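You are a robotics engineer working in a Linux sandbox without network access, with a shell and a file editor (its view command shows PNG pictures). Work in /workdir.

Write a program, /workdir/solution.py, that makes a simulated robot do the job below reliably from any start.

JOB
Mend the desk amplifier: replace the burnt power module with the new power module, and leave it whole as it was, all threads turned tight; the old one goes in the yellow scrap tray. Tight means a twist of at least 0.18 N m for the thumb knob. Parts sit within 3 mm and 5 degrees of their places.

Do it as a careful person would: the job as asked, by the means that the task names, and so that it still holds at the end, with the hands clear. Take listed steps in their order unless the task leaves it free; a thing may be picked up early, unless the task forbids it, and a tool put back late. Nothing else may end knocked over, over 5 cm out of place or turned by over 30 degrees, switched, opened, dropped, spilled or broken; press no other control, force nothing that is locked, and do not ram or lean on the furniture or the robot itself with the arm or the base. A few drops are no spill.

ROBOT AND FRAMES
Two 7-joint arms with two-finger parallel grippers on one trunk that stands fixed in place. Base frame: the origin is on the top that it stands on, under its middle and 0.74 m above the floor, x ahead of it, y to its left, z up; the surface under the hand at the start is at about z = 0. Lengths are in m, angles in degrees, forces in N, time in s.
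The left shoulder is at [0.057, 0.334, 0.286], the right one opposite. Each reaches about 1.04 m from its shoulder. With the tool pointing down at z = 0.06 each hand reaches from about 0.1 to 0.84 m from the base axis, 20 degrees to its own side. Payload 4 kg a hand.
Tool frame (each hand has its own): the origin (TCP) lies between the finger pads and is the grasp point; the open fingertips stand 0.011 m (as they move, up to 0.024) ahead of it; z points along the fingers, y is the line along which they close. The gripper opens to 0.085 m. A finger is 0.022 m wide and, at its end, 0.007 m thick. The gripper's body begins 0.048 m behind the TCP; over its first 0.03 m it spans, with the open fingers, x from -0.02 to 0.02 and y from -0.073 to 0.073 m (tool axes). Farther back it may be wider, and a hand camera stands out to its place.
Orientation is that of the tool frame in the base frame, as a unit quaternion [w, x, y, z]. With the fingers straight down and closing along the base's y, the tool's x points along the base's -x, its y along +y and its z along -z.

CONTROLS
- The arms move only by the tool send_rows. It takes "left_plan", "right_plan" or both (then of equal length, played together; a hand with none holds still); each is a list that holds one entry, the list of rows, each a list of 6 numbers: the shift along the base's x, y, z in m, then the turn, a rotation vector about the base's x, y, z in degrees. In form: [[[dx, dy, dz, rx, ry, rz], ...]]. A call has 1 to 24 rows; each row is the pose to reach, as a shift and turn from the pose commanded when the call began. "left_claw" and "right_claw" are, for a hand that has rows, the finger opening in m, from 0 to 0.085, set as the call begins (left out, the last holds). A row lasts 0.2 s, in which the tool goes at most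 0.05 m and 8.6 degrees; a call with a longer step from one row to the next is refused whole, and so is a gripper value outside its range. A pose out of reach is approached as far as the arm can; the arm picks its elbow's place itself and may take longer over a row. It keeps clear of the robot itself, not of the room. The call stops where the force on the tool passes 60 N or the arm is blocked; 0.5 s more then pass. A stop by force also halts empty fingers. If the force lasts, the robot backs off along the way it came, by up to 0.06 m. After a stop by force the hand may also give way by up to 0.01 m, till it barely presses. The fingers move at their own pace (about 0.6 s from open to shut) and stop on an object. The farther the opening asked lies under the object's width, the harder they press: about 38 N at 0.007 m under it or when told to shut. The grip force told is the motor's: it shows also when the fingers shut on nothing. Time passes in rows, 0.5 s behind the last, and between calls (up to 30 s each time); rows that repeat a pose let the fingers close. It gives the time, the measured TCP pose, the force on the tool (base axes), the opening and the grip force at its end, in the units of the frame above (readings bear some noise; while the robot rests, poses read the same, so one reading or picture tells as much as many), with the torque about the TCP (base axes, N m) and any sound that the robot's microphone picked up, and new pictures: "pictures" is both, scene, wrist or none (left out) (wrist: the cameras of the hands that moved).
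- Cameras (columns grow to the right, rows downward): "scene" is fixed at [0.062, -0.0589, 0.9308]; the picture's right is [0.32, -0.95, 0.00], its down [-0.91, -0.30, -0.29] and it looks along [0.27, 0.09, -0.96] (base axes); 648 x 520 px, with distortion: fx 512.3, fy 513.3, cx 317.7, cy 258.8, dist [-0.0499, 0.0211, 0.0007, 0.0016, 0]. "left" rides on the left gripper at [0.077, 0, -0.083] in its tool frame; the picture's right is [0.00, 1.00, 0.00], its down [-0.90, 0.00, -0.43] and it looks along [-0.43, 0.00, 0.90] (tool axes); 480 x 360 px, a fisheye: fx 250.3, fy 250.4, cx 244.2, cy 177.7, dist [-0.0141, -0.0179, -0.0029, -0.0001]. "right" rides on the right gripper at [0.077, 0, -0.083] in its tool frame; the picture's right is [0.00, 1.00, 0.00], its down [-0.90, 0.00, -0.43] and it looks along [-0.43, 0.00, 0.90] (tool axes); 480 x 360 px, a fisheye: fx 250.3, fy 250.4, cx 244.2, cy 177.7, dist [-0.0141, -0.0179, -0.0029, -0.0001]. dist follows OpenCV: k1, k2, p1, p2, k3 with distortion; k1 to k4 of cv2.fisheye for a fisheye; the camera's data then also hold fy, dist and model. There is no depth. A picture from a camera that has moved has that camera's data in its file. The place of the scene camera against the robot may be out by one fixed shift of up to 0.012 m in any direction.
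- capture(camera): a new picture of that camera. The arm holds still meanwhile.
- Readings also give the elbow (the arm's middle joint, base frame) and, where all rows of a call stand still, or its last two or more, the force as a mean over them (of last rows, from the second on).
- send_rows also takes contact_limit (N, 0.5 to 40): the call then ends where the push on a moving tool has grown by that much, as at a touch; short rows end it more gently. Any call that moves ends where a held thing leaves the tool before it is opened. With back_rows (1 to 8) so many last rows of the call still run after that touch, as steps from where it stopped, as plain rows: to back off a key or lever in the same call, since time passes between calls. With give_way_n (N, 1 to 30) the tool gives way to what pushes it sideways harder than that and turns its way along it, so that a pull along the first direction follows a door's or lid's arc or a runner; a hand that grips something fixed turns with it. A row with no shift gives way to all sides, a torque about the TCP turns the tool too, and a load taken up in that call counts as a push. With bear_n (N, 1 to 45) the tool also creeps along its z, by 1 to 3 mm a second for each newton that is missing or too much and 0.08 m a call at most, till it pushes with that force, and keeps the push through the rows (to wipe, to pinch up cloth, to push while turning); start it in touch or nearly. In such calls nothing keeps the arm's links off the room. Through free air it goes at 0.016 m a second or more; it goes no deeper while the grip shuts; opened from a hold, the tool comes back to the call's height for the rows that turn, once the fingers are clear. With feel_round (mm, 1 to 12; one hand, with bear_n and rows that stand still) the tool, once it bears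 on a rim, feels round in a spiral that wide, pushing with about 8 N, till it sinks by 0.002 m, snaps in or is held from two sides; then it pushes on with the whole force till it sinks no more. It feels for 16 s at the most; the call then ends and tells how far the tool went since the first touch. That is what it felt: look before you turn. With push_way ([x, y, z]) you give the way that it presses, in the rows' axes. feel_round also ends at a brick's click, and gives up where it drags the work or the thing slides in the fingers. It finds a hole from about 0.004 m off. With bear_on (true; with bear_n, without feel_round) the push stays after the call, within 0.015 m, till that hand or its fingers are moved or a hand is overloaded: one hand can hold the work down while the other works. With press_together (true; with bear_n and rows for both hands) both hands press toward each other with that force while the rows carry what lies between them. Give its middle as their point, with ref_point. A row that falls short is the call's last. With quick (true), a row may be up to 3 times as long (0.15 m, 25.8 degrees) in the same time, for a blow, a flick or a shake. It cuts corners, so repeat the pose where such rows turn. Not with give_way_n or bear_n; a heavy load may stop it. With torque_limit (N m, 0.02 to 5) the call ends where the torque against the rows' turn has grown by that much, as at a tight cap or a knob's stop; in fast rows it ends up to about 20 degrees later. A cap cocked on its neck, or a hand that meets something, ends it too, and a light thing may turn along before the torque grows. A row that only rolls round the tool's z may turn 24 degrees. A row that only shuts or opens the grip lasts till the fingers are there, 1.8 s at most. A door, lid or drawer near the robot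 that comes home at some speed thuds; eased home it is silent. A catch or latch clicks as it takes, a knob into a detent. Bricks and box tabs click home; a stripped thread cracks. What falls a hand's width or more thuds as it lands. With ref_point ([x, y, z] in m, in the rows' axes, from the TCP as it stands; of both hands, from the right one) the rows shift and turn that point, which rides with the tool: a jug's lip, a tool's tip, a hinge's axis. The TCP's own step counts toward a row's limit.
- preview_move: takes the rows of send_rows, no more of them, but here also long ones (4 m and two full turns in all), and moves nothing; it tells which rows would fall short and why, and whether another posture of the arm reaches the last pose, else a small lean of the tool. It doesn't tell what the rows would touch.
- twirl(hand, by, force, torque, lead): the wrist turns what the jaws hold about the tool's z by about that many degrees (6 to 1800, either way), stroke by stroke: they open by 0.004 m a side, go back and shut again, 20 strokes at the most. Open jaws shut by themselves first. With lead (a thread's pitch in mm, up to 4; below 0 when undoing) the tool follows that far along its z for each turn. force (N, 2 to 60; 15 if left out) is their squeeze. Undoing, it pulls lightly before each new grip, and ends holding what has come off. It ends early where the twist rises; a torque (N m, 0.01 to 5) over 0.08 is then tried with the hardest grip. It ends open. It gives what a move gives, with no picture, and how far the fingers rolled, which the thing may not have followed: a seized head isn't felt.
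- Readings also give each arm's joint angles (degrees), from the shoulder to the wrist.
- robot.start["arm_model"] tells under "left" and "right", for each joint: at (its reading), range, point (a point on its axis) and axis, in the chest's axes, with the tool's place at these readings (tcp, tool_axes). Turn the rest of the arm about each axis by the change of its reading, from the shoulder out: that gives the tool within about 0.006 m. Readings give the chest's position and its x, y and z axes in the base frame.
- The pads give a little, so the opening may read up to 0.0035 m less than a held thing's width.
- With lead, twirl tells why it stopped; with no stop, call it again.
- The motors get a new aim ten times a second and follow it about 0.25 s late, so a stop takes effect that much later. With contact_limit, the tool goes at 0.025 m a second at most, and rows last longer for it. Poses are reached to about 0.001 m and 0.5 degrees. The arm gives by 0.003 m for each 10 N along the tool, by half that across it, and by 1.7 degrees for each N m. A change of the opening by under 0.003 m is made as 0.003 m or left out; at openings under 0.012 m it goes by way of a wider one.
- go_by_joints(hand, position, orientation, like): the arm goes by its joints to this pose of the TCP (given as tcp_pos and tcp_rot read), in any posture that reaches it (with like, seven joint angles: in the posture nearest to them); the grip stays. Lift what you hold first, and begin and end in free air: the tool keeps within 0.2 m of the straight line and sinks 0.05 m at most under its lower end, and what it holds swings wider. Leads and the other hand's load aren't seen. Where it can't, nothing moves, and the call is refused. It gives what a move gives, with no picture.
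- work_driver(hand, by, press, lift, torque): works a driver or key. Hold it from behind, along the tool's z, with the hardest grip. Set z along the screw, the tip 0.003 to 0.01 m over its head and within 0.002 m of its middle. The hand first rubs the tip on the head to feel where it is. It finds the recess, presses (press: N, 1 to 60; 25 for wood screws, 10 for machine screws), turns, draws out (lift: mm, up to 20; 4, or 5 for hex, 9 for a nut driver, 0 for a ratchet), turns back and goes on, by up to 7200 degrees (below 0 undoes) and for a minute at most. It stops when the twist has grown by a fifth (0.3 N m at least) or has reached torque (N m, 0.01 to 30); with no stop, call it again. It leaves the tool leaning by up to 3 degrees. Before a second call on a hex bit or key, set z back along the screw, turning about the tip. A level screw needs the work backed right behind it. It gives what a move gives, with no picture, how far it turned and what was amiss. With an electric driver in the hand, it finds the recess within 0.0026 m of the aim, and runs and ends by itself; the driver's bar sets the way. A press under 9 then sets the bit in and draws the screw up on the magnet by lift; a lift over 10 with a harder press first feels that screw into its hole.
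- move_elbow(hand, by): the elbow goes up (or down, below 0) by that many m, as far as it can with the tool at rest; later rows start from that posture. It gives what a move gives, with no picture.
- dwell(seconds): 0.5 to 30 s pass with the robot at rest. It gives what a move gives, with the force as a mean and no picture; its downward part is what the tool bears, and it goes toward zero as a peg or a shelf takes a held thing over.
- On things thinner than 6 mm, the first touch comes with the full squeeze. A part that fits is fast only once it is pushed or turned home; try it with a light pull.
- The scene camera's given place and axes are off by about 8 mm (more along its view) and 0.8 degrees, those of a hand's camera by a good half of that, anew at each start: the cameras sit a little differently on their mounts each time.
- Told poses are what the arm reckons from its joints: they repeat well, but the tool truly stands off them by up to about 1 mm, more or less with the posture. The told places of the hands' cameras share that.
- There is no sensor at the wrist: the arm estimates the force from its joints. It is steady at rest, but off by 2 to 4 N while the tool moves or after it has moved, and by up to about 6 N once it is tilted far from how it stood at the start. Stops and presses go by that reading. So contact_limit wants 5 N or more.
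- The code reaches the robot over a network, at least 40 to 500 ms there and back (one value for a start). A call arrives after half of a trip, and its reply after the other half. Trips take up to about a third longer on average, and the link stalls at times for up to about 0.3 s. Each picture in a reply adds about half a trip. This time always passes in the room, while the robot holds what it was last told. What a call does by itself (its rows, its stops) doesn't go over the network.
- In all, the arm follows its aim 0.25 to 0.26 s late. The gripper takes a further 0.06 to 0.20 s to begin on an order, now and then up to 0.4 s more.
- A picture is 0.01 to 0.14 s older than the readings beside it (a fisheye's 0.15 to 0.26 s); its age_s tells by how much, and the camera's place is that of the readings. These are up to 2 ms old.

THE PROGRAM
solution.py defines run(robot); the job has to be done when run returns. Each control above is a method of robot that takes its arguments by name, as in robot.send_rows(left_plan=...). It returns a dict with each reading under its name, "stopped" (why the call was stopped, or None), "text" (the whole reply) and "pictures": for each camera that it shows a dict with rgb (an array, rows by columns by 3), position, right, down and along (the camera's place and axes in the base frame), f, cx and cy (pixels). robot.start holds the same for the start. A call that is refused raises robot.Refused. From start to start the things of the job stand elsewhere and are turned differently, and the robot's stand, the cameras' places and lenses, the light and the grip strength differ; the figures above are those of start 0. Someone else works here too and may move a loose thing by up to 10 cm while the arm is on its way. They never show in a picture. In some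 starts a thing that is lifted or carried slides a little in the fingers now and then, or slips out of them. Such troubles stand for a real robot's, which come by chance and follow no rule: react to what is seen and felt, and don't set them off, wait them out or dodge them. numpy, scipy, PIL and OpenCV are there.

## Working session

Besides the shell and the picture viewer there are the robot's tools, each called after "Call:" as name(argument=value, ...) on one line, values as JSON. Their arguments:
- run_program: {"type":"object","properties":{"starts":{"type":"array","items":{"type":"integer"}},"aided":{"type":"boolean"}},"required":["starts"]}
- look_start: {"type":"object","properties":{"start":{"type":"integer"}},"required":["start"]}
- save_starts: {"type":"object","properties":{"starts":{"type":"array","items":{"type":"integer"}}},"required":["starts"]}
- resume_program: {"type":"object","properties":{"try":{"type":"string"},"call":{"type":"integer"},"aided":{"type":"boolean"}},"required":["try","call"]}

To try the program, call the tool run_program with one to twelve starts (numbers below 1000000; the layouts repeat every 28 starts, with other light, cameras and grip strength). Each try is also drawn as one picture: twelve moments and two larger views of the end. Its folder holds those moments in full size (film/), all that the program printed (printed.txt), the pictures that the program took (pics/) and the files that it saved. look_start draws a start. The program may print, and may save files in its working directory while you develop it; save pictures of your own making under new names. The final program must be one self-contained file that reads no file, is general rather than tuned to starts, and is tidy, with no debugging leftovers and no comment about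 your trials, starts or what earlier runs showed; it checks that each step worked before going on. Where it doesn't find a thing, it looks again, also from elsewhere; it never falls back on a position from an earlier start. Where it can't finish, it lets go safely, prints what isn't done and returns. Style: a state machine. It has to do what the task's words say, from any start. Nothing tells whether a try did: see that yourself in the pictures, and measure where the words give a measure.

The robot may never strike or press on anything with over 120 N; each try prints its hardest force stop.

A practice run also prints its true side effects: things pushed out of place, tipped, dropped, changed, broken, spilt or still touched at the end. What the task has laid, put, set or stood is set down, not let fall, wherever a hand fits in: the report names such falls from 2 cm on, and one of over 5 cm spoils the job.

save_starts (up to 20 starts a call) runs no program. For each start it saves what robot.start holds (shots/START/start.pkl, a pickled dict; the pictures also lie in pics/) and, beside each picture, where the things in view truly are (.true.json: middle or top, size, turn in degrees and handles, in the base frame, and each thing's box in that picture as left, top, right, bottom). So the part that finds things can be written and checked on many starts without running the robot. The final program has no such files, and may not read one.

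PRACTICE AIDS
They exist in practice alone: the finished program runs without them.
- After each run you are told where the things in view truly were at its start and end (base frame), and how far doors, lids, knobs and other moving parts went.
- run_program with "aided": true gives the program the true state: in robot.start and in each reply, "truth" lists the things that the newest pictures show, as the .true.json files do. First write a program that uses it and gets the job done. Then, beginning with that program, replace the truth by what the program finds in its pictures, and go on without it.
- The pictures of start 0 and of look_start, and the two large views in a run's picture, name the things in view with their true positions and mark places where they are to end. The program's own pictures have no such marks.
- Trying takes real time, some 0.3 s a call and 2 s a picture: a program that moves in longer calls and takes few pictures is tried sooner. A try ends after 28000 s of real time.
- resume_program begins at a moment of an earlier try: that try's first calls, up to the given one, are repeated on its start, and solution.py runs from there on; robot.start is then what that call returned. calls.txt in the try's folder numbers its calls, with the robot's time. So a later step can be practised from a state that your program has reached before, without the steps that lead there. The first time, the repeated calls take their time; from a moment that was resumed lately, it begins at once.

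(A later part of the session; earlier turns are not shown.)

```bash
cd /workdir; wc -l dev/src/*.py; cat dev/src/00_head.py dev/src/10_arm.py
```

```text
  144 dev/src/00_head.py
  166 dev/src/10_arm.py
  218 dev/src/20_view.py
  226 dev/src/22_things.py
  145 dev/src/24_find.py
  121 dev/src/26_fallen.py
  292 dev/src/30_body.py
  367 dev/src/40_bench.py
  230 dev/src/50_job.py
 1909 total
"""Mend the desk amplifier: swap its burnt power module for the new one.

The job runs as a state machine (class Job): knob off, lid off, old module into
the tray, new module in, lid on, knob tight, hands clear.  Things are found with
the hand cameras, every move is checked against a model of the room, and every
step is verified before the next one begins.

Lengths are in metres and angles in degrees.  A pose is a 4 x 4 matrix in the
base frame; a thing's own frame stands upright under the middle of its foot.
"""
import math
from collections import Counter
from dataclasses import dataclass, field
from enum import Enum

import cv2
import numpy as np
from scipy.spatial.transform import Rotation

HANDS = ("left", "right")


class Trouble(Exception):
    """A step did not come out as it should."""


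class Refusal(Trouble):
    """The robot would not carry out a call."""


class Moved(Trouble):
    """A thing was found away from where the hand was heading."""


class Missing(Trouble):
    """A thing was not found from any lookout."""


# ---------------------------------------------------------------- geometry

FACE_DOWN = np.diag([-1.0, 1.0, -1.0, 1.0])


def upright(x=0.0, y=0.0, z=0.0, yaw=0.0):
    c, s = math.cos(math.radians(yaw)), math.sin(math.radians(yaw))
    return np.array([[c, -s, 0, x], [s, c, 0, y], [0, 0, 1, z], [0, 0, 0, 1.0]])


def pointing_down(x=0.0, y=0.0, z=0.0, yaw=0.0):
    return upright(x, y, z, yaw) @ FACE_DOWN


def frame(position, axes):
    pose = np.eye(4)
    pose[:3, :3], pose[:3, 3] = axes, position
    return pose


def twist(step):
    """The pose for three shifts and a rotation vector."""
    return frame(step[:3], Rotation.from_rotvec(step[3:], degrees=True).as_matrix())


def raised(pose, height):
    return upright(z=height) @ pose


def inverse(pose):
    return frame(-pose[:3, :3].T @ pose[:3, 3], pose[:3, :3].T)


def placed(pose, points):
    return np.asarray(points) @ pose[:3, :3].T + pose[:3, 3]


def yaw_of(pose):
    return math.degrees(math.atan2(-pose[0, 1], pose[1, 1]))


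def wrapped(angle, period=360.0):
    return (angle + period / 2) % period - period / 2


def apart(a, b):
    """Level distance between two poses."""
    return float(np.hypot(*(a[:2, 3] - b[:2, 3])))


def turned_apart(a, b):
    return abs(wrapped(yaw_of(a) - yaw_of(b)))


def levelled(pose, height):
    return upright(*pose[:2, 3], height, yaw_of(pose))


def slid_to(pose, target):
    """The pose shifted and turned to the target as if on a level surface: its height and tilt stay."""
    return levelled(target, 0.0) @ inverse(levelled(pose, 0.0)) @ pose


def tilt_of(pose):
    return math.degrees(math.acos(np.clip(pose[2, 2], -1, 1)))


def lean_of(tool):
    return 180 - tilt_of(tool)


def best_first(choices):
    """Tuples, sorted by the merit that they begin with."""
    return sorted(choices, key=lambda choice: -choice[0])


def unit(vectors):
    return vectors / np.maximum(np.linalg.norm(vectors, axis=-1, keepdims=True), 1e-12)


class Solid:
    """An upright box or cylinder. Its extent along each axis is a range, or one number for both sides of zero."""

    def __init__(self, x, y, z, colour=None, rounded=False):
        self.low, self.high = np.transpose([(-span, span) if np.isscalar(span) else span for span in (x, y, z)])
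        self.middle, self.half = (self.high + self.low) / 2, (self.high - self.low) / 2
        self.colour, self.rounded = colour, rounded
        angles = np.linspace(0, math.tau, 16, endpoint=False)
        plan = np.column_stack([np.cos(angles), np.sin(angles)]) if rounded else [(1, 1), (1, -1), (-1, 1), (-1, -1)]
        self.corners = self.middle + self.half * [(*corner, side) for corner in plan for side in (-1, 1)]

    def distance(self, points, pose=np.eye(4)):
        """Signed distance of the points from the solid, which has that pose."""
        off = np.abs(placed(inverse(pose), points) - self.middle)
        if self.rounded:
            off[..., 0], off[..., 1] = np.hypot(off[..., 0], off[..., 1]), 0
        beyond = off - self.half
        return np.linalg.norm(np.maximum(beyond, 0), axis=-1) + np.minimum(beyond.max(axis=-1), 0)


def fingertip_lead(opening):
    """How far the fingertips stand ahead of the TCP."""
    return float(np.interp(opening, [0.015, 0.028, 0.05, 0.075, 0.085],
                           [0.0242, 0.0225, 0.020, 0.0136, 0.011]))


# ---------------------------------------------------------------- arms and room

class Arm:
    """Kinematics of one arm, for many postures at a time."""

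    def __init__(self, start, hand):
        model = start["arm_model"][hand]
        chest = frame(start["chest position"], np.array(start["chest axes"]).T)
        self.rest = np.array(model["at"])
        self.low, self.high = np.array(model["range"]).T
        self.points = placed(chest, model["point"])
        self.axes = unit(np.array(model["axis"]) @ chest[:3, :3].T)
        tool_axes = Rotation.from_matrix(np.array(model["tool_axes"]).T).as_matrix()
        self.tool = chest @ frame(model["tcp"], tool_axes)
        joints, axes, tool = (part[0] for part in self.chain(np.zeros(7)))
        self.signs = np.sign(axes[np.arange(7), [2, 1, 2, 1, 2, 1, 2]])
        self.shoulder = np.array([*joints[0, :2], joints[1, 2]])
        self.upper, self.fore, self.wrist = np.diff([*joints[[1, 3, 5], 2], tool[2, 3]])
        self.upright_axes = tool[:3, :3]

    def chain(self, postures):
        """Joint places, joint axes and tool poses."""
        turns = np.radians(np.atleast_2d(postures) - self.rest)
        count = len(turns)
        turned, moved = np.tile(np.eye(3), (count, 1, 1)), np.zeros((count, 3))
        joints, axes = np.empty((count, 7, 3)), np.empty((count, 7, 3))
        for i, (point, axis) in enumerate(zip(self.points, self.axes)):
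            joints[:, i], axes[:, i] = turned @ point + moved, turned @ axis
            turned = turned @ Rotation.from_rotvec(turns[:, i, None] * axis).as_matrix()
            moved = joints[:, i] - turned @ point
        tools = np.tile(np.eye(4), (count, 1, 1))
        tools[:, :3, :3], tools[:, :3, 3] = turned, moved
        return joints, axes, tools @ self.tool

    def nearer(self, postures, goals):
        """One least-motion step toward the goal poses, and how far off they were."""
        joints, axes, tools = self.chain(postures)
        spin = goals[:, :3, :3] @ tools[:, :3, :3].transpose(0, 2, 1)
        error = np.hstack([goals[:, :3, 3] - tools[:, :3, 3], Rotation.from_matrix(spin).as_rotvec()])
        jacobian = np.concatenate([np.cross(axes, tools[:, None, :3, 3] - joints), axes], axis=2)
        step = error[:, None] @ np.linalg.pinv(jacobian, rcond=1e-3)
        return postures + np.degrees(step[:, 0]), np.linalg.norm(error, axis=1)

    def solve(self, goals, swivels):
        """Postures for tool poses with the elbow swung aside by the swivels; NaN where there is none."""
        goals = np.broadcast_to(goals, (len(swivels), 4, 4))
        reach = goals[:, :3, 3] - self.wrist * goals[:, :3, 2] - self.shoulder
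        span = np.clip(np.linalg.norm(reach, axis=1, keepdims=True), 0.2, self.upper + self.fore - 0.01)
        ahead = unit(reach)
        aside = unit(np.cross([0, 0, 1], ahead))
        swing = np.radians(swivels)[:, None]
        out = np.cos(swing) * np.cross(ahead, aside) + np.sin(swing) * aside
        along = (self.upper ** 2 - self.fore ** 2 + span ** 2) / (2 * span)
        elbow = along * ahead + np.sqrt(self.upper ** 2 - along ** 2) * out
        upper, fore = unit(elbow), unit(span * ahead - elbow)
        hinge = unit(np.cross(upper, fore))
        at_shoulder = np.stack([np.cross(hinge, upper), hinge, upper], axis=2)
        at_elbow = np.stack([np.cross(hinge, fore), hinge, fore], axis=2)
        at_wrist = at_elbow.transpose(0, 2, 1) @ goals[:, :3, :3] @ self.upright_axes.T
        bend = np.arccos(np.clip(np.sum(upper * fore, axis=1), -1, 1))
        postures = np.degrees(np.column_stack([self._roll_bend_roll(at_shoulder), bend,
                                               self._roll_bend_roll(at_wrist)])) * self.signs
        for _ in range(4):
            postures, miss = self.nearer(postures, goals)
        postures = wrapped(postures)
        postures[(miss > 5e-4) | (self.slack(postures) < 0)] = np.nan
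        return postures

    @staticmethod
    def _roll_bend_roll(axes):
        return np.column_stack([np.arctan2(axes[:, 1, 2], axes[:, 0, 2]),
                                np.arccos(np.clip(axes[:, 2, 2], -1, 1)),
                                np.arctan2(axes[:, 2, 1], -axes[:, 2, 0])])

    def slack(self, postures):
        """Degrees left to the nearest joint limit."""
        return np.minimum(postures - self.low, self.high - postures).min(axis=-1)

    def parked(self):
        """Leaning back with the hand held high, out of the other arm's way."""
        side = np.sign(self.shoulder[1])
        return np.array([-2.0 * side, -25, 0, 70, 0, 70, 0]) * self.signs

    def balls(self, postures, opening, load=None):
        """Centres and radii of balls that cover the arm; the first nine cover foot and upper arm."""
        joints, axes, tools = self.chain(postures)
        shoulder, elbow, wrist = joints[:, 1], joints[:, 3], joints[:, 5]
        links = [(np.broadcast_to([*self.shoulder[:2], z], elbow.shape), 0.047)
                 for z in (0.05, 0.09, 0.13, 0.17, 0.22)]
        links += [(shoulder + t * (elbow - shoulder), r) for t, r in
                  ((0, 0.062), (0.2, 0.052), (0.4, 0.05), (0.6, 0.05), (0.8, 0.055), (1, 0.07))]
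        links += [(elbow + t * (wrist - elbow), r) for t, r in
                  ((0.25, 0.055), (0.45, 0.047), (0.65, 0.042), (0.82, 0.045), (1, 0.055))]
        hand = self._hand_balls(opening)
        if load is not None:
            hand = np.vstack([hand, load])
        in_base = hand[:, :3] @ tools[:, :3, :3].transpose(0, 2, 1) + tools[:, None, :3, 3]
        centres = np.concatenate([np.stack([centre for centre, _ in links], axis=1), in_base], axis=1)
        return centres, np.concatenate([[radius for _, radius in links], hand[:, 3]])

    @staticmethod
    def _hand_balls(opening):
        half, tip = opening / 2, fingertip_lead(opening)
        balls = [(0, 0, z, 0.041) for z in (-0.25, -0.2, -0.16, -0.12)]
        balls += [(0.082, 0, -0.095, 0.022), (0.045, 0, -0.11, 0.022), (-0.04, 0, -0.11, 0.027)]
        for side in (-1, 1):
            balls += [(0.055, side * 0.025, -0.16, 0.025), (0, side * 0.02, -0.08, 0.03),
                      (0, side * 0.053, tip - 0.102, 0.018), (0, side * (half + 0.019), tip - 0.056, 0.015)]
            for x in (-0.006, 0.006):
                balls += [(x, side * (half + 0.003), tip - 0.005, 0.005),
                          (x, side * (half + 0.006), tip - 0.027, 0.007)]
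        return np.array(balls)


class Room:
    """What an arm must keep clear of: the stand, walls close beside it, the other arm and the things."""

    SIDE_WALL, BACK_WALL = 0.45, -0.35
    PLATE = Solid((-0.126, 0.07), 0.025, (0.088, 0.11))
    MAST = (((0, 0, 0), (0, 0, 0.05), 0.048),
            ((0, 0, 0.1), (-0.155, 0, 0.75), 0.027),
            ((-0.155, 0, 0.75), (-0.12, 0, 0.9), 0.06))
    CLUTTER_HEIGHT, CLUTTER_SLOPE = 0.27, 0.3

    def __init__(self, things):
        self.things = things
        self.open_ground = None

    def standing(self, but=()):
        """The things whose own place on the table is known."""
        left_out = [thing.base for thing in but]
        return [thing for thing in self.things if thing.carrier is None and not thing.lost and thing not in left_out]

    def off_table(self, grid):
        """The cells that lie well beyond the bare table."""
        if self.open_ground is None:
            return np.zeros(grid.points.shape[:2], bool)
        return GROUND.read(self.open_ground, grid.points) < -0.03

    def clearances(self, centres, radii, other_arm, touching=(), closely=False):
        """Per posture the gap to: left wall, right wall, stand and arms, table and things, unknown clutter.

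        Each thing counts as one box unless it is to be touched; to go closely, all count in their true shapes.
        """
        far, size = centres[:, 9:], radii[9:]
        x, y, z = np.moveaxis(far, 2, 0)
        stand = [x - self.BACK_WALL, self.PLATE.distance(far)]
        for a, b, radius in self.MAST:
            way = np.subtract(b, a)
            share = np.clip((far - a) @ way / (way @ way), 0, 1)
            stand.append(np.linalg.norm(far - a - share[..., None] * way, axis=2) - radius)
        stand.append((np.linalg.norm(far[:, :, None] - other_arm[0], axis=3) - other_arm[1]).min(axis=2) - 0.008)
        own = (np.linalg.norm(far[:, :, None] - centres[:, None, :8], axis=3) - radii[:8]).min(axis=2)
        stand.append(own)
        if closely:
            shapes = [part.distance(far, thing.pose) for thing in self.things if not thing.lost for part in thing.parts]
            things = np.add([z, *shapes], 0.005)
        else:
            things = [z + 0.01] + [thing.box.distance(far, thing.pose) for thing in self.standing(touching)]
        clutter = z - self.CLUTTER_HEIGHT
        if self.open_ground is not None:
            clutter = np.maximum(clutter, GROUND.read(self.open_ground, far) + self.CLUTTER_SLOPE * z)
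        gaps = (self.SIDE_WALL - y, self.SIDE_WALL + y, np.min(stand, axis=0), np.min(things, axis=0), clutter)
        return np.stack([(gap - size).min(axis=1) for gap in gaps], axis=1)
```

```bash
cd /workdir; cat dev/src/30_body.py
```

```text
# ---------------------------------------------------------------- moving

LEAST_GAP = 0.006


class Link:
    """The robot and its latest reply."""

    def __init__(self, robot):
        self.robot, self.reply = robot, robot.start

    def call(self, control, **arguments):
        try:
            self.reply = getattr(self.robot, control)(**arguments)
        except self.robot.Refused as refusal:
            raise Refusal(f"{control} was refused: {refusal}") from None
        return self.reply


@dataclass
class Stance:
    """How well an arm can work somewhere, and the posture to begin from."""
    merit: float = -np.inf
    gap: float = -np.inf
    posture: np.ndarray = None

    @property
    def usable(self):
        return self.gap > LEAST_GAP


class Hand:
    """One arm with its gripper and camera."""

    MARGIN = np.array([0.02, 0.02, 0.02, 0.015, 0.015])
    SWIVELS = np.arange(-60.0, 61.0, 10.0)

    def __init__(self, link, room, name):
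        self.link, self.room, self.name = link, room, name
        self.arm = Arm(link.reply, name)
        self.other = None
        self.aim = self.pose            # the pose last commanded, from which rows count
        self.lens = None                # the camera's pose in the tool frame
        self.calibrated = False
        self.gripped, self.held_width = None, 0.0       # the load's offset and width when the fingers closed
        self.sounds = ""                # what was heard since the hand last rose

    def reading(self, what):
        return self.link.reply[f"{self.name}_{what}"]

    @property
    def pose(self):
        w, x, y, z = self.reading("tcp_rot")
        return frame(self.reading("tcp_pos"), Rotation.from_quat([x, y, z, w]).as_matrix())

    @property
    def posture(self):
        return np.array(self.reading("joint angles"))

    @property
    def parked_posture(self):
        return np.append(self.arm.parked()[:6], self.posture[6])

    @property
    def opening(self):
        return self.reading("gripper_width")

    @property
    def load(self):
        return next((thing for thing in self.room.things if thing.carrier is self), None)

    # Planning

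    def gaps(self, postures, other_posture, opening=None, load=None, **circumstances):
        """Clearances of this arm in these postures, with what it holds or would hold."""
        if load is None and self.load is not None:
            load = self.load.balls(self.load.offset)
        centres, radii = self.arm.balls(postures, self.opening if opening is None else opening, load)
        others, sizes = self.other.arm.balls(other_posture, self.other.opening)
        return self.room.clearances(centres, radii, (others[0], sizes), **circumstances)

    def _best_of(self, courses, **circumstances):
        """The best of several courses of postures, given as an array: stage, course, joint."""
        courses = np.array(courses)
        steady = np.all(np.abs(np.diff(courses, axis=0, prepend=courses[:1])) < 100, axis=(0, 2))
        courses = courses[:, steady & (self.arm.slack(courses).min(axis=0) > 0)]
        if not courses.size:
            return Stance()
        gaps = np.array([self.gaps(stage, self.other.parked_posture, **circumstances) for stage in courses]).min(axis=0)
        least = gaps[:, :4].min(axis=1)
        slack = np.minimum(4 * self.arm.slack(courses), 165 - np.abs(courses[..., ::2]).max(axis=2)).min(axis=0)
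        merit = np.minimum(gaps, 0.04).sum(axis=1) + 3 * np.minimum(least - 0.012, 0)
        merit += 2e-3 * np.minimum(slack - 20, 0) - 1e-4 * np.abs(courses[..., 2]).mean(axis=0)
        best = merit.argmax()
        return Stance(merit[best], least[best], courses[0, best])

    def effort(self, stance):
        """What it takes from a stance's merit that this arm must get there and the other one out of the way."""
        moves = stance.posture - self.posture, self.other.parked_posture - self.other.posture
        return 1e-4 * np.abs(moves).max(axis=1).sum()

    def stance(self, goals, **circumstances):
        """How best to hold the elbow while the tool goes through these poses."""
        return self._best_of([self.arm.solve(goal, self.SWIVELS) for goal in goals], **circumstances)

    def twirl_stance(self, spot, rise, way, **circumstances):
        """How to begin above a spot so that the elbow stays clear through the half-turn strokes of a twirl."""
        stages = []
        for pose in (raised(spot, rise), spot):
            stages.append(self.arm.solve(pose, self.SWIVELS))
            stages[-1][:, 6] = -75 * way * self.arm.signs[6]
        stages = [stage[~np.isnan(stages).any(axis=(0, 2))] for stage in stages]
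        if not stages[0].size:
            return Stance()
        for _ in range(9):
            goals = self.arm.chain(stages[-1])[2] @ upright(yaw=20 * way)
            stages.append(self.arm.nearer(self.arm.nearer(stages[-1], goals)[0], goals)[0])
        return self._best_of(stages, **circumstances)

    def _detours(self, a, b, count=150):
        """Postures to go by: the tool pointing down between the two ends and, with empty fingers, any."""
        chance = np.random.default_rng(0)
        share = chance.uniform(0, 1, (count, 1))
        between = a + share * (b - a)
        ends = self.arm.chain([a, b])[2][:, :3, 3]
        spots = ends[0] + share * (ends[1] - ends[0]) + chance.normal(0, 0.06, (count, 3))
        spots[:, 2] = ends[:, 2].min() + chance.uniform(0, 0.25 if self.load is None else 0.1, count)
        vias = self.arm.solve(np.array([pointing_down(*spot) for spot in spots]), chance.normal(0, 25, count))
        vias[:, 6] = between[:, 6]
        if self.load is None:
            vias = np.vstack([vias, between + chance.normal(0, 25, (count, 7))])
        vias = vias[self.arm.slack(vias) > 2]
        return vias[np.argsort(np.linalg.norm(vias - a, axis=1) + np.linalg.norm(vias - b, axis=1))]

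    def plan(self, goal):
        """Postures that lead to the goal posture, nowhere much tighter than at the two ends."""
        def gaps(postures):
            return self.gaps(postures, self.other.posture)

        def free(a, b):
            return bool(np.all(gaps(np.linspace(a, b, 2 + int(np.abs(b - a).max() / 3))) >= needed))

        here = self.posture
        for leeway in (0.003, 0.008):
            needed = np.minimum(self.MARGIN, gaps(np.array([here, goal])).min(axis=0)) - leeway
            if free(here, goal):
                return [goal]
            vias = self._detours(here, goal)
            firsts, lasts = [], []
            for via in vias[np.all(gaps(vias) >= needed, axis=1)][:80]:
                first, last = free(here, via), free(via, goal)
                if first and last:
                    return [via, goal]
                firsts += [via] * first
                lasts += [via] * last
            for first in firsts[:8]:
                for last in lasts[:8]:
                    if free(first, last):
                        return [first, last, goal]
        raise Trouble(f"the {self.name} arm has no free way")

    # Acting

    def travel(self, goal):
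        """Go to a posture by the joints, once the other arm is out of the way."""
        self.other.park()
        self._follow(self.plan(goal))

    def park(self):
        if np.abs(self.posture - self.parked_posture).max() > 8:
            self._follow(self.plan(self.parked_posture))

    def _follow(self, postures):
        for posture in postures:
            self._leg(self.posture, posture)

    def _leg(self, a, b, halvings=0):
        """One straight move of the joints, split where the tool would stray far from its own straight line."""
        tools = self.arm.chain(np.linspace(a, b, 11))[2]
        path = tools[:, :3, 3]
        stray = np.linalg.norm(path - np.linspace(path[0], path[-1], 11), axis=1).max()
        sag = min(path[0, 2], path[-1, 2]) - path[:, 2].min()
        if (stray < 0.13 and sag < 0.03) or halvings == 3:
            x, y, z, w = Rotation.from_matrix(tools[-1, :3, :3]).as_quat()
            try:
                reply = self.link.call("go_by_joints", hand=self.name, position=path[-1].tolist(),
                                       orientation=[w, x, y, z], like=b.tolist())
            except Refusal:
                if halvings == 3:
                    raise
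            else:
                self.aim = self.pose if reply["stopped"] else tools[-1]
                self.check_load()
                if reply["stopped"]:
                    raise Trouble(f"the {self.name} arm stopped on its way: {reply['stopped']}")
                return
        self._leg(a, (a + b) / 2, halvings + 1)
        self._leg((a + b) / 2, b, halvings + 1)

    def glide(self, goal, step=0.015, **options):
        """Move the tool in a straight line, by about that step for each row; gives why it stopped short, if it did."""
        start = self.aim
        turn = Rotation.from_matrix(goal[:3, :3] @ start[:3, :3].T).as_rotvec(degrees=True)
        shift = goal[:3, 3] - start[:3, 3]
        count = int(np.clip(math.ceil(max(np.linalg.norm(shift) / step, np.linalg.norm(turn) / 5)), 1, 24))
        rows = np.linspace(0, [*shift, *turn], count + 1)[1:]
        reply = self.link.call("send_rows", **{f"{self.name}_plan": [rows.tolist()]}, **options)
        stopped = reply["stopped"]
        self.sounds += str(reply.get("heard") or "")
        share = np.clip((self.pose - start)[:3, 3] @ shift / max(shift @ shift, 1e-12), 0, 1) if stopped else 1.0
        self.aim = frame(start[:3, 3] + share * shift, twist([0, 0, 0, *share * turn])[:3, :3] @ start[:3, :3])
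        self.check_load()
        return stopped

    def reach(self, goal):
        """Glide through free air, and make sure that the tool gets there."""
        for _ in range(3):
            stopped = self.glide(goal)
            miss = np.linalg.norm(self.pose[:3, 3] - goal[:3, 3])
            if not stopped and miss < 0.0018 and turned_apart(self.pose, goal) < 1:
                return
            self.aim = self.pose
            if stopped or miss > 0.01:
                raise Trouble(f"the {self.name} hand fell short: {stopped or 'out of reach'}")

    def lower(self, goal, force, step=0.0012):
        """Go down toward the goal until the push has grown by that force; True if the tool met something."""
        if self.glide(goal, step, contact_limit=force):
            return True
        short = self.pose[2, 3] - goal[2, 3]
        if short > 0.002:
            self.glide(raised(goal, short))
        return short > 0.002

    def rise(self, height, step=0.01):
        """Go straight up to that height of the TCP."""
        if self.aim[2, 3] < height - 0.002:
            self.glide(raised(self.aim, height - self.aim[2, 3]), step)
            self.sounds = ""

    def set_fingers(self, opening):
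        if abs(opening - self.opening) > 0.003:
            self.glide(self.aim, **{f"{self.name}_claw": opening})

    def take(self, thing, grip, pose):
        """Close the fingers on a thing that has this pose; they draw it to the middle between them."""
        self.set_fingers(max(grip.width - 0.012, 0.0))
        if abs(self.opening - grip.width) > 0.003:
            self.set_fingers(grip.opening)
            raise Trouble(f"the fingers did not close on the {thing.name} as they should")
        x, _, z = placed(inverse(self.pose), (pose @ grip.pose)[:3, 3])
        self.gripped, self.held_width = upright(x=x, z=z) @ inverse(grip.pose), self.opening
        thing.put(self.gripped, self)

    def let_go(self, offset, carrier=None):
        """Open the fingers on the load, which stays with that offset on that carrier."""
        self.load.put(offset, carrier)
        self.set_fingers(self.held_width + 0.018)

    def check_load(self):
        thing = self.load
        slipped = "left the tool" in (self.link.reply["stopped"] or "") or self.opening < self.held_width - 0.005
        if thing is not None and slipped:
            thing.put(levelled(thing.pose, 0.0))
            thing.lost = True
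            raise Trouble(f"the {thing.name} slipped out of the fingers")

    def twirl(self, end, most, **options):
        """Twirl for up to so many degrees; gives how far it went, and whether it stopped for the reason given."""
        rolled, stopped = 0.0, None
        while rolled < most and not stopped:
            reply = self.link.call("twirl", hand=self.name, **options)
            self.aim = self.pose
            rolled += abs(reply["fingers rolled"])
            stopped = reply["stopped"] or not reply["fingers rolled"] and "no progress"
        return rolled, end in (stopped or "")

    def look(self):
        """Take a picture, and note from it how the load sits in the fingers."""
        picture = self.link.robot.capture(camera=self.name)["pictures"][self.name]
        if self.lens is None:
            axes = Rotation.from_matrix(np.column_stack([picture[key] for key in ("right", "down", "along")]))
            self.lens = inverse(self.pose) @ frame(picture["position"], axes.as_matrix())
        view = View(picture, self)
        if self.load is not None:
            offset, support = fit_load(view, self.load, self.gripped)
            if support > 0.4:
                self.load.put(offset, self)
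                view.load_pose = self.load.pose
        return view
```

```bash
cd /workdir; cat dev/src/40_bench.py
```

```text
# ---------------------------------------------------------------- skills

LAST_LOOK = 0.03        # height above the goal from which the hand looks once more
RUN_IN = 0.025          # the last stretch to a hold, which the hand goes along its fingers


@dataclass
class Fitting:
    """How a part goes onto its seat; heights count from there."""
    closer_looks: tuple         # heights from which to look again on the way down
    approach: float             # the height from which to feel the way
    leeway: float               # how high it may stay and yet be in
    asides: list                # shifts and turns to try where it catches


def ring(radius, count):
    return [(radius * math.cos(angle), radius * math.sin(angle), 0) for angle in np.arange(count) * math.tau / count]


MODULE_FITTING = Fitting((0.05,), 0.02, 0.0055, [(0, 0, 0), *ring(0.0012, 6), *ring(0.0024, 8)])
LID_FITTING = Fitting((), 0.038, 0.0035, [(0, 0, 0), *ring(0.0012, 6), (0, 0, 1), (0, 0, -1)])
KNOB_FITTING = Fitting((), 0.014, 0.0035, [(0, 0, 0), *ring(0.0012, 6), *ring(0.0024, 10)])


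class Bench:
    """The two hands, what is known about the things, and the skills to find and handle them."""

    LOOKOUTS = ((0.19, 0.0, 0.34), (0.2, -0.15, 0.28), (0.2, 0.15, 0.28), (0.22, -0.3, 0.29), (0.22, 0.3, 0.29),
                (0.06, -0.15, 0.24), (0.06, 0.15, 0.24), (0.34, -0.15, 0.3), (0.34, 0.15, 0.3))

    def __init__(self, robot):
        self.link = Link(robot)
        self.case, self.lid, self.knob, self.tray = make_case(), make_lid(), make_knob(), make_tray()
        self.old, self.new = make_burnt_module(), make_module("new module", NOT_RED)
        self.lid.put(LID_SEAT, self.case)
        self.knob.put(KNOB_SEAT, self.case)
        self.old.put(MODULE_SEAT, self.case)
        self.room = Room([self.case, self.tray, self.lid, self.new, self.old, self.knob])
        self.hands = [Hand(self.link, self.room, name) for name in HANDS]
        self.hands[0].other, self.hands[1].other = self.hands[::-1]
        self.overviews = []
        self.last_hold, self.failures = (), Counter()       # holds count by hand and grip, and by their width
        self.taken_spots = []

    def face_of(self, thing):
        """What shows where a thing is: for the amplifier and its parts, the lid or else the open case."""
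        if thing.base is self.case:
            return self.lid if self.lid.carrier is self.case else self.case
        return thing.base

    # Looking

    def look_round(self, hand, spot, yaw=0.0, count=4):
        """Views from one spot, between which only the last joint turns, by quarter turns as far as there is room."""
        stance = hand.stance([pointing_down(*spot, yaw)])
        if not stance.usable:
            return []
        rolls = np.clip(sorted(wrapped(stance.posture[6] + np.arange(0, 360, 90)), key=abs), -168, 168)
        postures = np.array([[*stance.posture[:6], roll] for roll in rolls])
        postures = postures[hand.gaps(postures, hand.other.parked_posture)[:, :4].min(axis=1) > LEAST_GAP][:count]
        views = []
        for posture in sorted(postures, key=lambda posture: posture[6], reverse=bool(hand.posture[6] > 0)):
            hand.travel(posture)
            views.append(hand.look())
        return views

    def survey_from(self, spot):
        return self.look_round(max(self.hands, key=lambda hand: hand.stance([pointing_down(*spot)]).merit), spot)

    def recognise(self, thing, views, near=False):
        """The pose of a thing in these views, where no other thing stands, and the share of edges for it."""
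        grid = Grid(thing.pose[:2, 3], (0.2, 0.2), 0.002) if near else GROUND
        barred = self.room.off_table(grid)
        for other in self.room.standing(but=[thing]):
            barred |= grid.covered_by(other.pose, other.size, 0.005)
        return find(thing, views, grid, thing.pose[2, 3], barred)

    def notice(self, thing, views, near=False):
        """Take over the thing's pose if the views show it; True if they do."""
        face = self.face_of(thing)
        pose = self.recognise(face, views, near)[0] if views else None
        if pose is not None:
            face.seen_at(pose)
        return pose is not None

    def make_out(self, thing, views):
        """Take over the pose of a loose thing, however it lies, after a closer look; True if the views show it."""
        others = [other for other in self.room.things if other is not thing and not other.lost]
        spots = likely_spots(thing, views, self.room.off_table(GROUND), others)
        for middle in map(thing.middle, find_fallen(thing, views, spots, others)):
            closer = self.survey_from(middle + [0, 0, 0.14])
            for pose in find_fallen(thing, (closer + views)[:4], [middle], others):
                thing.seen_at(pose)
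                return True
        return False

    def search(self, thing):
        """Look round the place where the thing was last, then from one lookout after the other."""
        shown_in = self.make_out if thing.grips else self.notice
        x, y, _ = last = thing.pose[:3, 3]
        for spot in ((x, y, 0.2), *sorted(self.LOOKOUTS, key=lambda lookout: np.linalg.norm(lookout - last))):
            views = self.survey_from(spot)
            if views and shown_in(thing, views):
                return
        raise Missing(f"the {thing.name} is nowhere to be seen")

    def calibrate(self, hand, high_views):
        """Find how the hand's camera sits, on the closed amplifier seen from high up and from close by."""
        high = self.lid.pose, high_views
        hand.lens = fit_lens(self.lid, [high])[0]
        low_views = self.look_round(hand, (*self.lid.pose[:2, 3], 0.14), count=3)
        if len(low_views) < 2 or not self.notice(self.case, low_views, near=True):
            raise Trouble("the amplifier was not seen from close by")
        for _ in range(2):
            hand.lens, support = fit_lens(self.lid, [high, (self.lid.pose, low_views)])
        if support < 0.8:
            raise Trouble(f"the views of the {hand.name} camera do not agree")
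        hand.calibrated = True
        self.notice(self.case, low_views, near=True)

    def map_ground(self):
        self.room.open_ground = open_ground(self.overviews, self.room.standing())

    def track(self, hand, thing):
        """Look, and bring the thing's pose up to date; gives the view."""
        view, face = hand.look(), self.face_of(thing)
        both_ends = face.period == 360 and hand.pose[2, 3] > 0.12 and share_shown(view, face, face.pose) > 0.95
        pose, support = fit_near(face, view, face.pose, (0, 180) if both_ends else (0,))
        if support < 0.7:
            pose, support = max((pose, support), self.recognise(face, [view], near=True), key=lambda fit: fit[1])
        if support < 0.55:
            thing.base.lost = True
            raise Trouble(f"the {thing.base.name} is no longer where it was")
        face.seen_at(pose)
        return view

    def confirm(self, hand, thing, tolerance):
        """Look, and make sure that a thing just let go is where it was put."""
        view = self.track(hand, thing)
        if self.face_of(thing) is not thing:
            pose, support = fit_near(thing, view, thing.pose)
            if support < 0.4 or apart(pose, thing.pose) > tolerance:
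                thing.put(levelled(thing.pose, 0.0))
                thing.lost = True
                raise Trouble(f"the {thing.name} is not where it was put")

    def look_at(self, thing):
        """Look straight down on a thing, with whichever hand gets there best."""
        choices = []
        for hand in self.hands:
            for yaw in range(0, 360, 90):
                stance = hand.stance([thing.pose @ pointing_down(z=0.16 - thing.pose[2, 3], yaw=yaw)])
                if stance.usable:
                    choices.append((stance.merit - hand.effort(stance), hand, stance))
        if not choices:
            raise Trouble(f"no hand can get above the {thing.name}")
        _, hand, stance = max(choices, key=lambda choice: choice[0])
        hand.travel(stance.posture)
        return self.track(hand, thing)

    def home_in(self, hand, thing, goal, vantages):
        """Go to each vantage (back, up) from the goal, and look at the thing there until it is seen at rest."""
        for back, up in vantages:
            for _ in range(4):
                aim = goal()
                hand.reach(raised(aim @ upright(x=-back), up))
                self.track(hand, thing)
                if apart(goal(), aim) > 0.02 or turned_apart(goal(), aim) > 20:
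                    raise Moved(f"the {thing.base.name} stands elsewhere now")
                if apart(goal(), aim) < 0.002 and turned_apart(goal(), aim) < 2:
                    break
            else:
                raise Moved(f"the {thing.base.name} does not keep still")

    # Choosing

    def free_spots(self, thing):
        """Merits and poses for a thing on the bare table: not far off, clear of all else and of the lid's spot."""
        free, reserved = self.room.open_ground > 0, []
        if thing is not self.lid and self.lid.carrier is self.case and self.old.carrier is self.case:
            reserved = [(pose, self.lid.size) for _, pose in self.free_spots(self.lid)[:1]]
        for other in self.room.standing(but=[thing] if thing.carrier is None else []):
            free &= ~GROUND.covered_by(other.pose, other.size)
        for hand in self.hands:
            free &= np.linalg.norm(GROUND.points[..., :2] - hand.arm.shoulder[:2], axis=2) > 0.08
        for pose, size in (*reserved, *self.taken_spots):
            free &= ~GROUND.covered_by(pose, size, 0.01)
        clearance = cv2.distanceTransform(np.uint8(free), cv2.DIST_L2, 5) * GROUND.cell
        middles = GROUND.points[::4, ::4].reshape(-1, 3)
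        yaws = np.arange(0, 180, 30)
        gaps = np.array([GROUND.read(clearance, middles[:, None] + placed(upright(yaw=yaw), thing.footprint())).min(1)
                         for yaw in yaws])
        merits = 2 * np.minimum(gaps, 0.04) - 0.25 * np.linalg.norm(middles - self.case.pose[:3, 3], axis=1)
        merits[gaps < 0.008] = -np.inf
        spots, further_turns = [], range(0, 360, 180 if thing.period == 180 else 90)
        while len(spots) < 12 * len(further_turns) and np.isfinite(merits.max()):
            turn, cell = np.unravel_index(merits.argmax(), merits.shape)
            spots += [(merits[turn, cell], upright(*middles[cell], yaws[turn] + more)) for more in further_turns]
            merits[:, np.linalg.norm(middles - middles[cell], axis=1) < 0.035] = -np.inf
        return spots

    def tray_spots(self):
        return [(0.0, self.tray.pose @ upright(z=TRAY_FLOOR, yaw=yaw)) for yaw in range(0, 360, 45)]

    @staticmethod
    def best_spot(hand, thing, offset, spots, touching=()):
        """Of these (merit, pose) pairs, the one to which the hand can best bring a thing held with that offset."""
        best = (-np.inf, None, Stance())
        for merit, pose in spots:
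            goal = pose @ inverse(offset)
            way = [raised(goal @ upright(x=-back), thing.lift(pose)) for back in (thing.stand_off, 0.0)] + [goal]
            stance = hand.stance(way, touching=touching, opening=0.06, load=thing.balls(offset))
            if stance.usable:
                merit += stance.merit - hand.effort(stance) / 2
                best = max(best, (merit, pose, stance), key=lambda choice: choice[0])
        return best

    def best_rest(self, hand, thing, offset, spots, ways):
        """The first of these ways to rest that the hand can bring about at one of the spots; gives pose and stance."""
        for _, way in ways:
            _, pose, stance = self.best_spot(hand, thing, offset, [(merit, spot @ way) for merit, spot in spots])
            if pose is not None:
                return pose, stance
        return None

    def holds(self, thing, pose, grips, **circumstances):
        """Merit, hand, grip and stance for each way in which a hand can come down on a thing in that pose."""
        holds, height = [], max(thing.lift(pose), 0.04)
        for grip in grips:
            goal = pose @ grip.pose
            way = [raised(goal @ upright(z=-RUN_IN * (1 - share)), share * height) for share in (1, 0.2, 0)]
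            way += [goal @ upright(z=-RUN_IN * share) for share in (0.67, 0.33, 0)]
            for hand in self.hands:
                if lean_of(goal) < MOST_LEAN and hand.stance([goal], opening=grip.opening, **circumstances).usable:
                    stance = hand.stance(way, opening=grip.opening, **circumstances)
                    doubt = 0.025 * (self.failures[hand, grip] + self.failures[grip.width])
                    if stance.usable:
                        holds.append((grip.merit + stance.merit - hand.effort(stance) - doubt, hand, grip, stance))
        return holds

    # Handling

    def fetch(self, thing, spots, touching=()):
        """Get the thing into a hand that can bring it to one of the spots; out of a cramped place, shift it first."""
        if isinstance(thing.carrier, Hand):
            return thing.carrier
        onward = {(hand, grip): self.best_spot(hand, thing, inverse(grip.pose), spots, [thing, *touching])[0]
                  for hand in self.hands for grip in thing.grips}

        def useful_holds(pose):
            return best_first((merit + onward[hand, grip], hand, grip, stance)
                              for merit, hand, grip, stance in self.holds(thing, pose, thing.grips, touching=[thing])
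                              if np.isfinite(onward[hand, grip]))

        holds = useful_holds(thing.pose)
        if not holds:
            self.shift(thing, [(merit + hold[0], pose) for merit, pose in self.free_spots(thing)
                               for hold in useful_holds(pose)[:1]])
        return self.pick(thing, *holds[0][1:])

    def shift(self, thing, spots):
        """Move a thing to one of the spots, on the way turning it as near upright as the arm allows; always raises."""
        was_astray = thing.astray
        moves = [(merit + way[0], hand, grip, stance, way)
                 for merit, hand, grip, stance in self.holds(thing, thing.pose, thing.spare_grips, closely=True)
                 for way in thing.ways_to_rest(inverse(grip.pose))]
        for _, hand, grip, stance, way in best_first(moves):
            if self.best_rest(hand, thing, inverse(grip.pose), spots, [way]):
                self.put_aside(self.pick(thing, hand, grip, stance), spots)
                thing.lost = was_astray
                raise Moved(f"the {thing.name} was shifted to where it can be gripped")
        raise Trouble(f"no hand can get at the {thing.name}")

    def pick(self, thing, hand, grip, stance):
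        def goal():
            return thing.pose @ grip.pose

        self.last_hold = (hand, grip), grip.width
        hand.set_fingers(grip.opening)
        hand.travel(stance.posture)
        if not thing.astray:
            self.home_in(hand, thing, goal, [(0, thing.lift()), (0, LAST_LOOK)])
        self.come_down(hand, goal(), thing)
        hand.take(thing, grip, thing.pose)
        self.lift_out(hand)
        return hand

    @staticmethod
    def lift_out(hand):
        """Raise the load, at first slowly, to where it is carried, and see how it sits."""
        height = hand.pose[2, 3] + hand.load.lift()
        hand.rise(hand.pose[2, 3] + 0.02, 0.002)
        hand.rise(height)
        hand.look()

    @staticmethod
    def come_down(hand, goal, thing):
        """Bring the open fingers down round the thing."""
        hand.reach(goal @ upright(z=-RUN_IN))
        if hand.lower(goal, 10, 0.003) and np.linalg.norm((hand.pose - goal)[:3, 3]) > 0.004:
            raise Trouble(f"the fingers met something above the {thing.name}")

    @staticmethod
    def touch_down(hand, goal, pose, leeway):
        """Lower the load until it bears on something; True if it is then within leeway of the pose's height."""
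        if not hand.lower(raised(goal, -0.014), 8):
            raise Trouble(f"the {hand.load.name} did not come to rest")
        if hand.load.pose[2, 3] > pose[2, 3] + leeway:
            hand.look()
        return hand.load.pose[2, 3] < pose[2, 3] + leeway

    def set_down(self, hand, pose, carrier=None):
        """Lower the load from above this pose until it rests there, let go and draw back."""
        thing = hand.load
        goal = pose @ inverse(thing.offset)
        hand.reach(raised(goal, hand.pose[2, 3] - goal[2, 3]))
        hand.lower(raised(goal, 0.012), 10, 0.005)
        if not self.touch_down(hand, goal, pose, 0.008):
            self.taken_spots.append((pose, thing.size))
            raise Trouble(f"something lies where the {thing.name} was to go")
        rest = slid_to(pose, thing.pose)
        hand.let_go(rest if carrier is None else inverse(carrier.pose) @ rest, carrier)
        hand.rise(goal[2, 3] + thing.lift(pose))
        if thing.astray:
            raise Moved(f"the {thing.name} was let go before it stood upright")
        self.confirm(hand, thing, 0.015)

    def put_aside(self, hand, preferred=()):
        """Set the load down on the bare table, on one of the preferred spots if the hand gets there."""
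        thing = hand.load
        ways = thing.ways_to_rest(thing.offset)
        rest = (self.best_rest(hand, thing, thing.offset, preferred, ways)
                or self.best_rest(hand, thing, thing.offset, self.free_spots(thing), ways))
        if rest is None:
            raise Trouble(f"there is no free spot for the {thing.name}")
        pose, stance = rest
        hand.travel(stance.posture)
        self.set_down(hand, pose)

    def fit_in(self, thing, fitting, seats):
        """Bring a thing onto one of these seats on the amplifier; gives the hand, which still holds it.

        Where it catches, the hand draws back, looks again and tries a little aside.
        """
        spots = [(0.0, self.case.pose @ seat) for seat in seats]
        hand = self.fetch(thing, spots, [self.case])
        _, pose, stance = self.best_spot(hand, thing, thing.offset, spots, [self.case])
        if pose is None:
            raise Trouble(f"the {hand.name} hand cannot bring the {thing.name} to its place")
        seat = inverse(self.case.pose) @ pose
        hand.travel(stance.posture)
        vantages = [(thing.stand_off, thing.lift(seat)), *((0, up) for up in fitting.closer_looks)]
        for x, y, yaw in [(0, 0, 0), *fitting.asides]:
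            def goal():
                return self.case.pose @ seat @ upright(x, y, 0, yaw) @ inverse(thing.offset)

            self.home_in(hand, self.case, goal, vantages)
            vantages = vantages[-1:]
            height = raised(goal(), vantages[0][1])
            hand.reach(height)
            hand.reach(raised(goal(), fitting.approach))
            if self.touch_down(hand, goal(), seat, fitting.leeway):
                return hand
            hand.rise(height[2, 3])
        raise Trouble(f"the {thing.name} did not go into its place")
```

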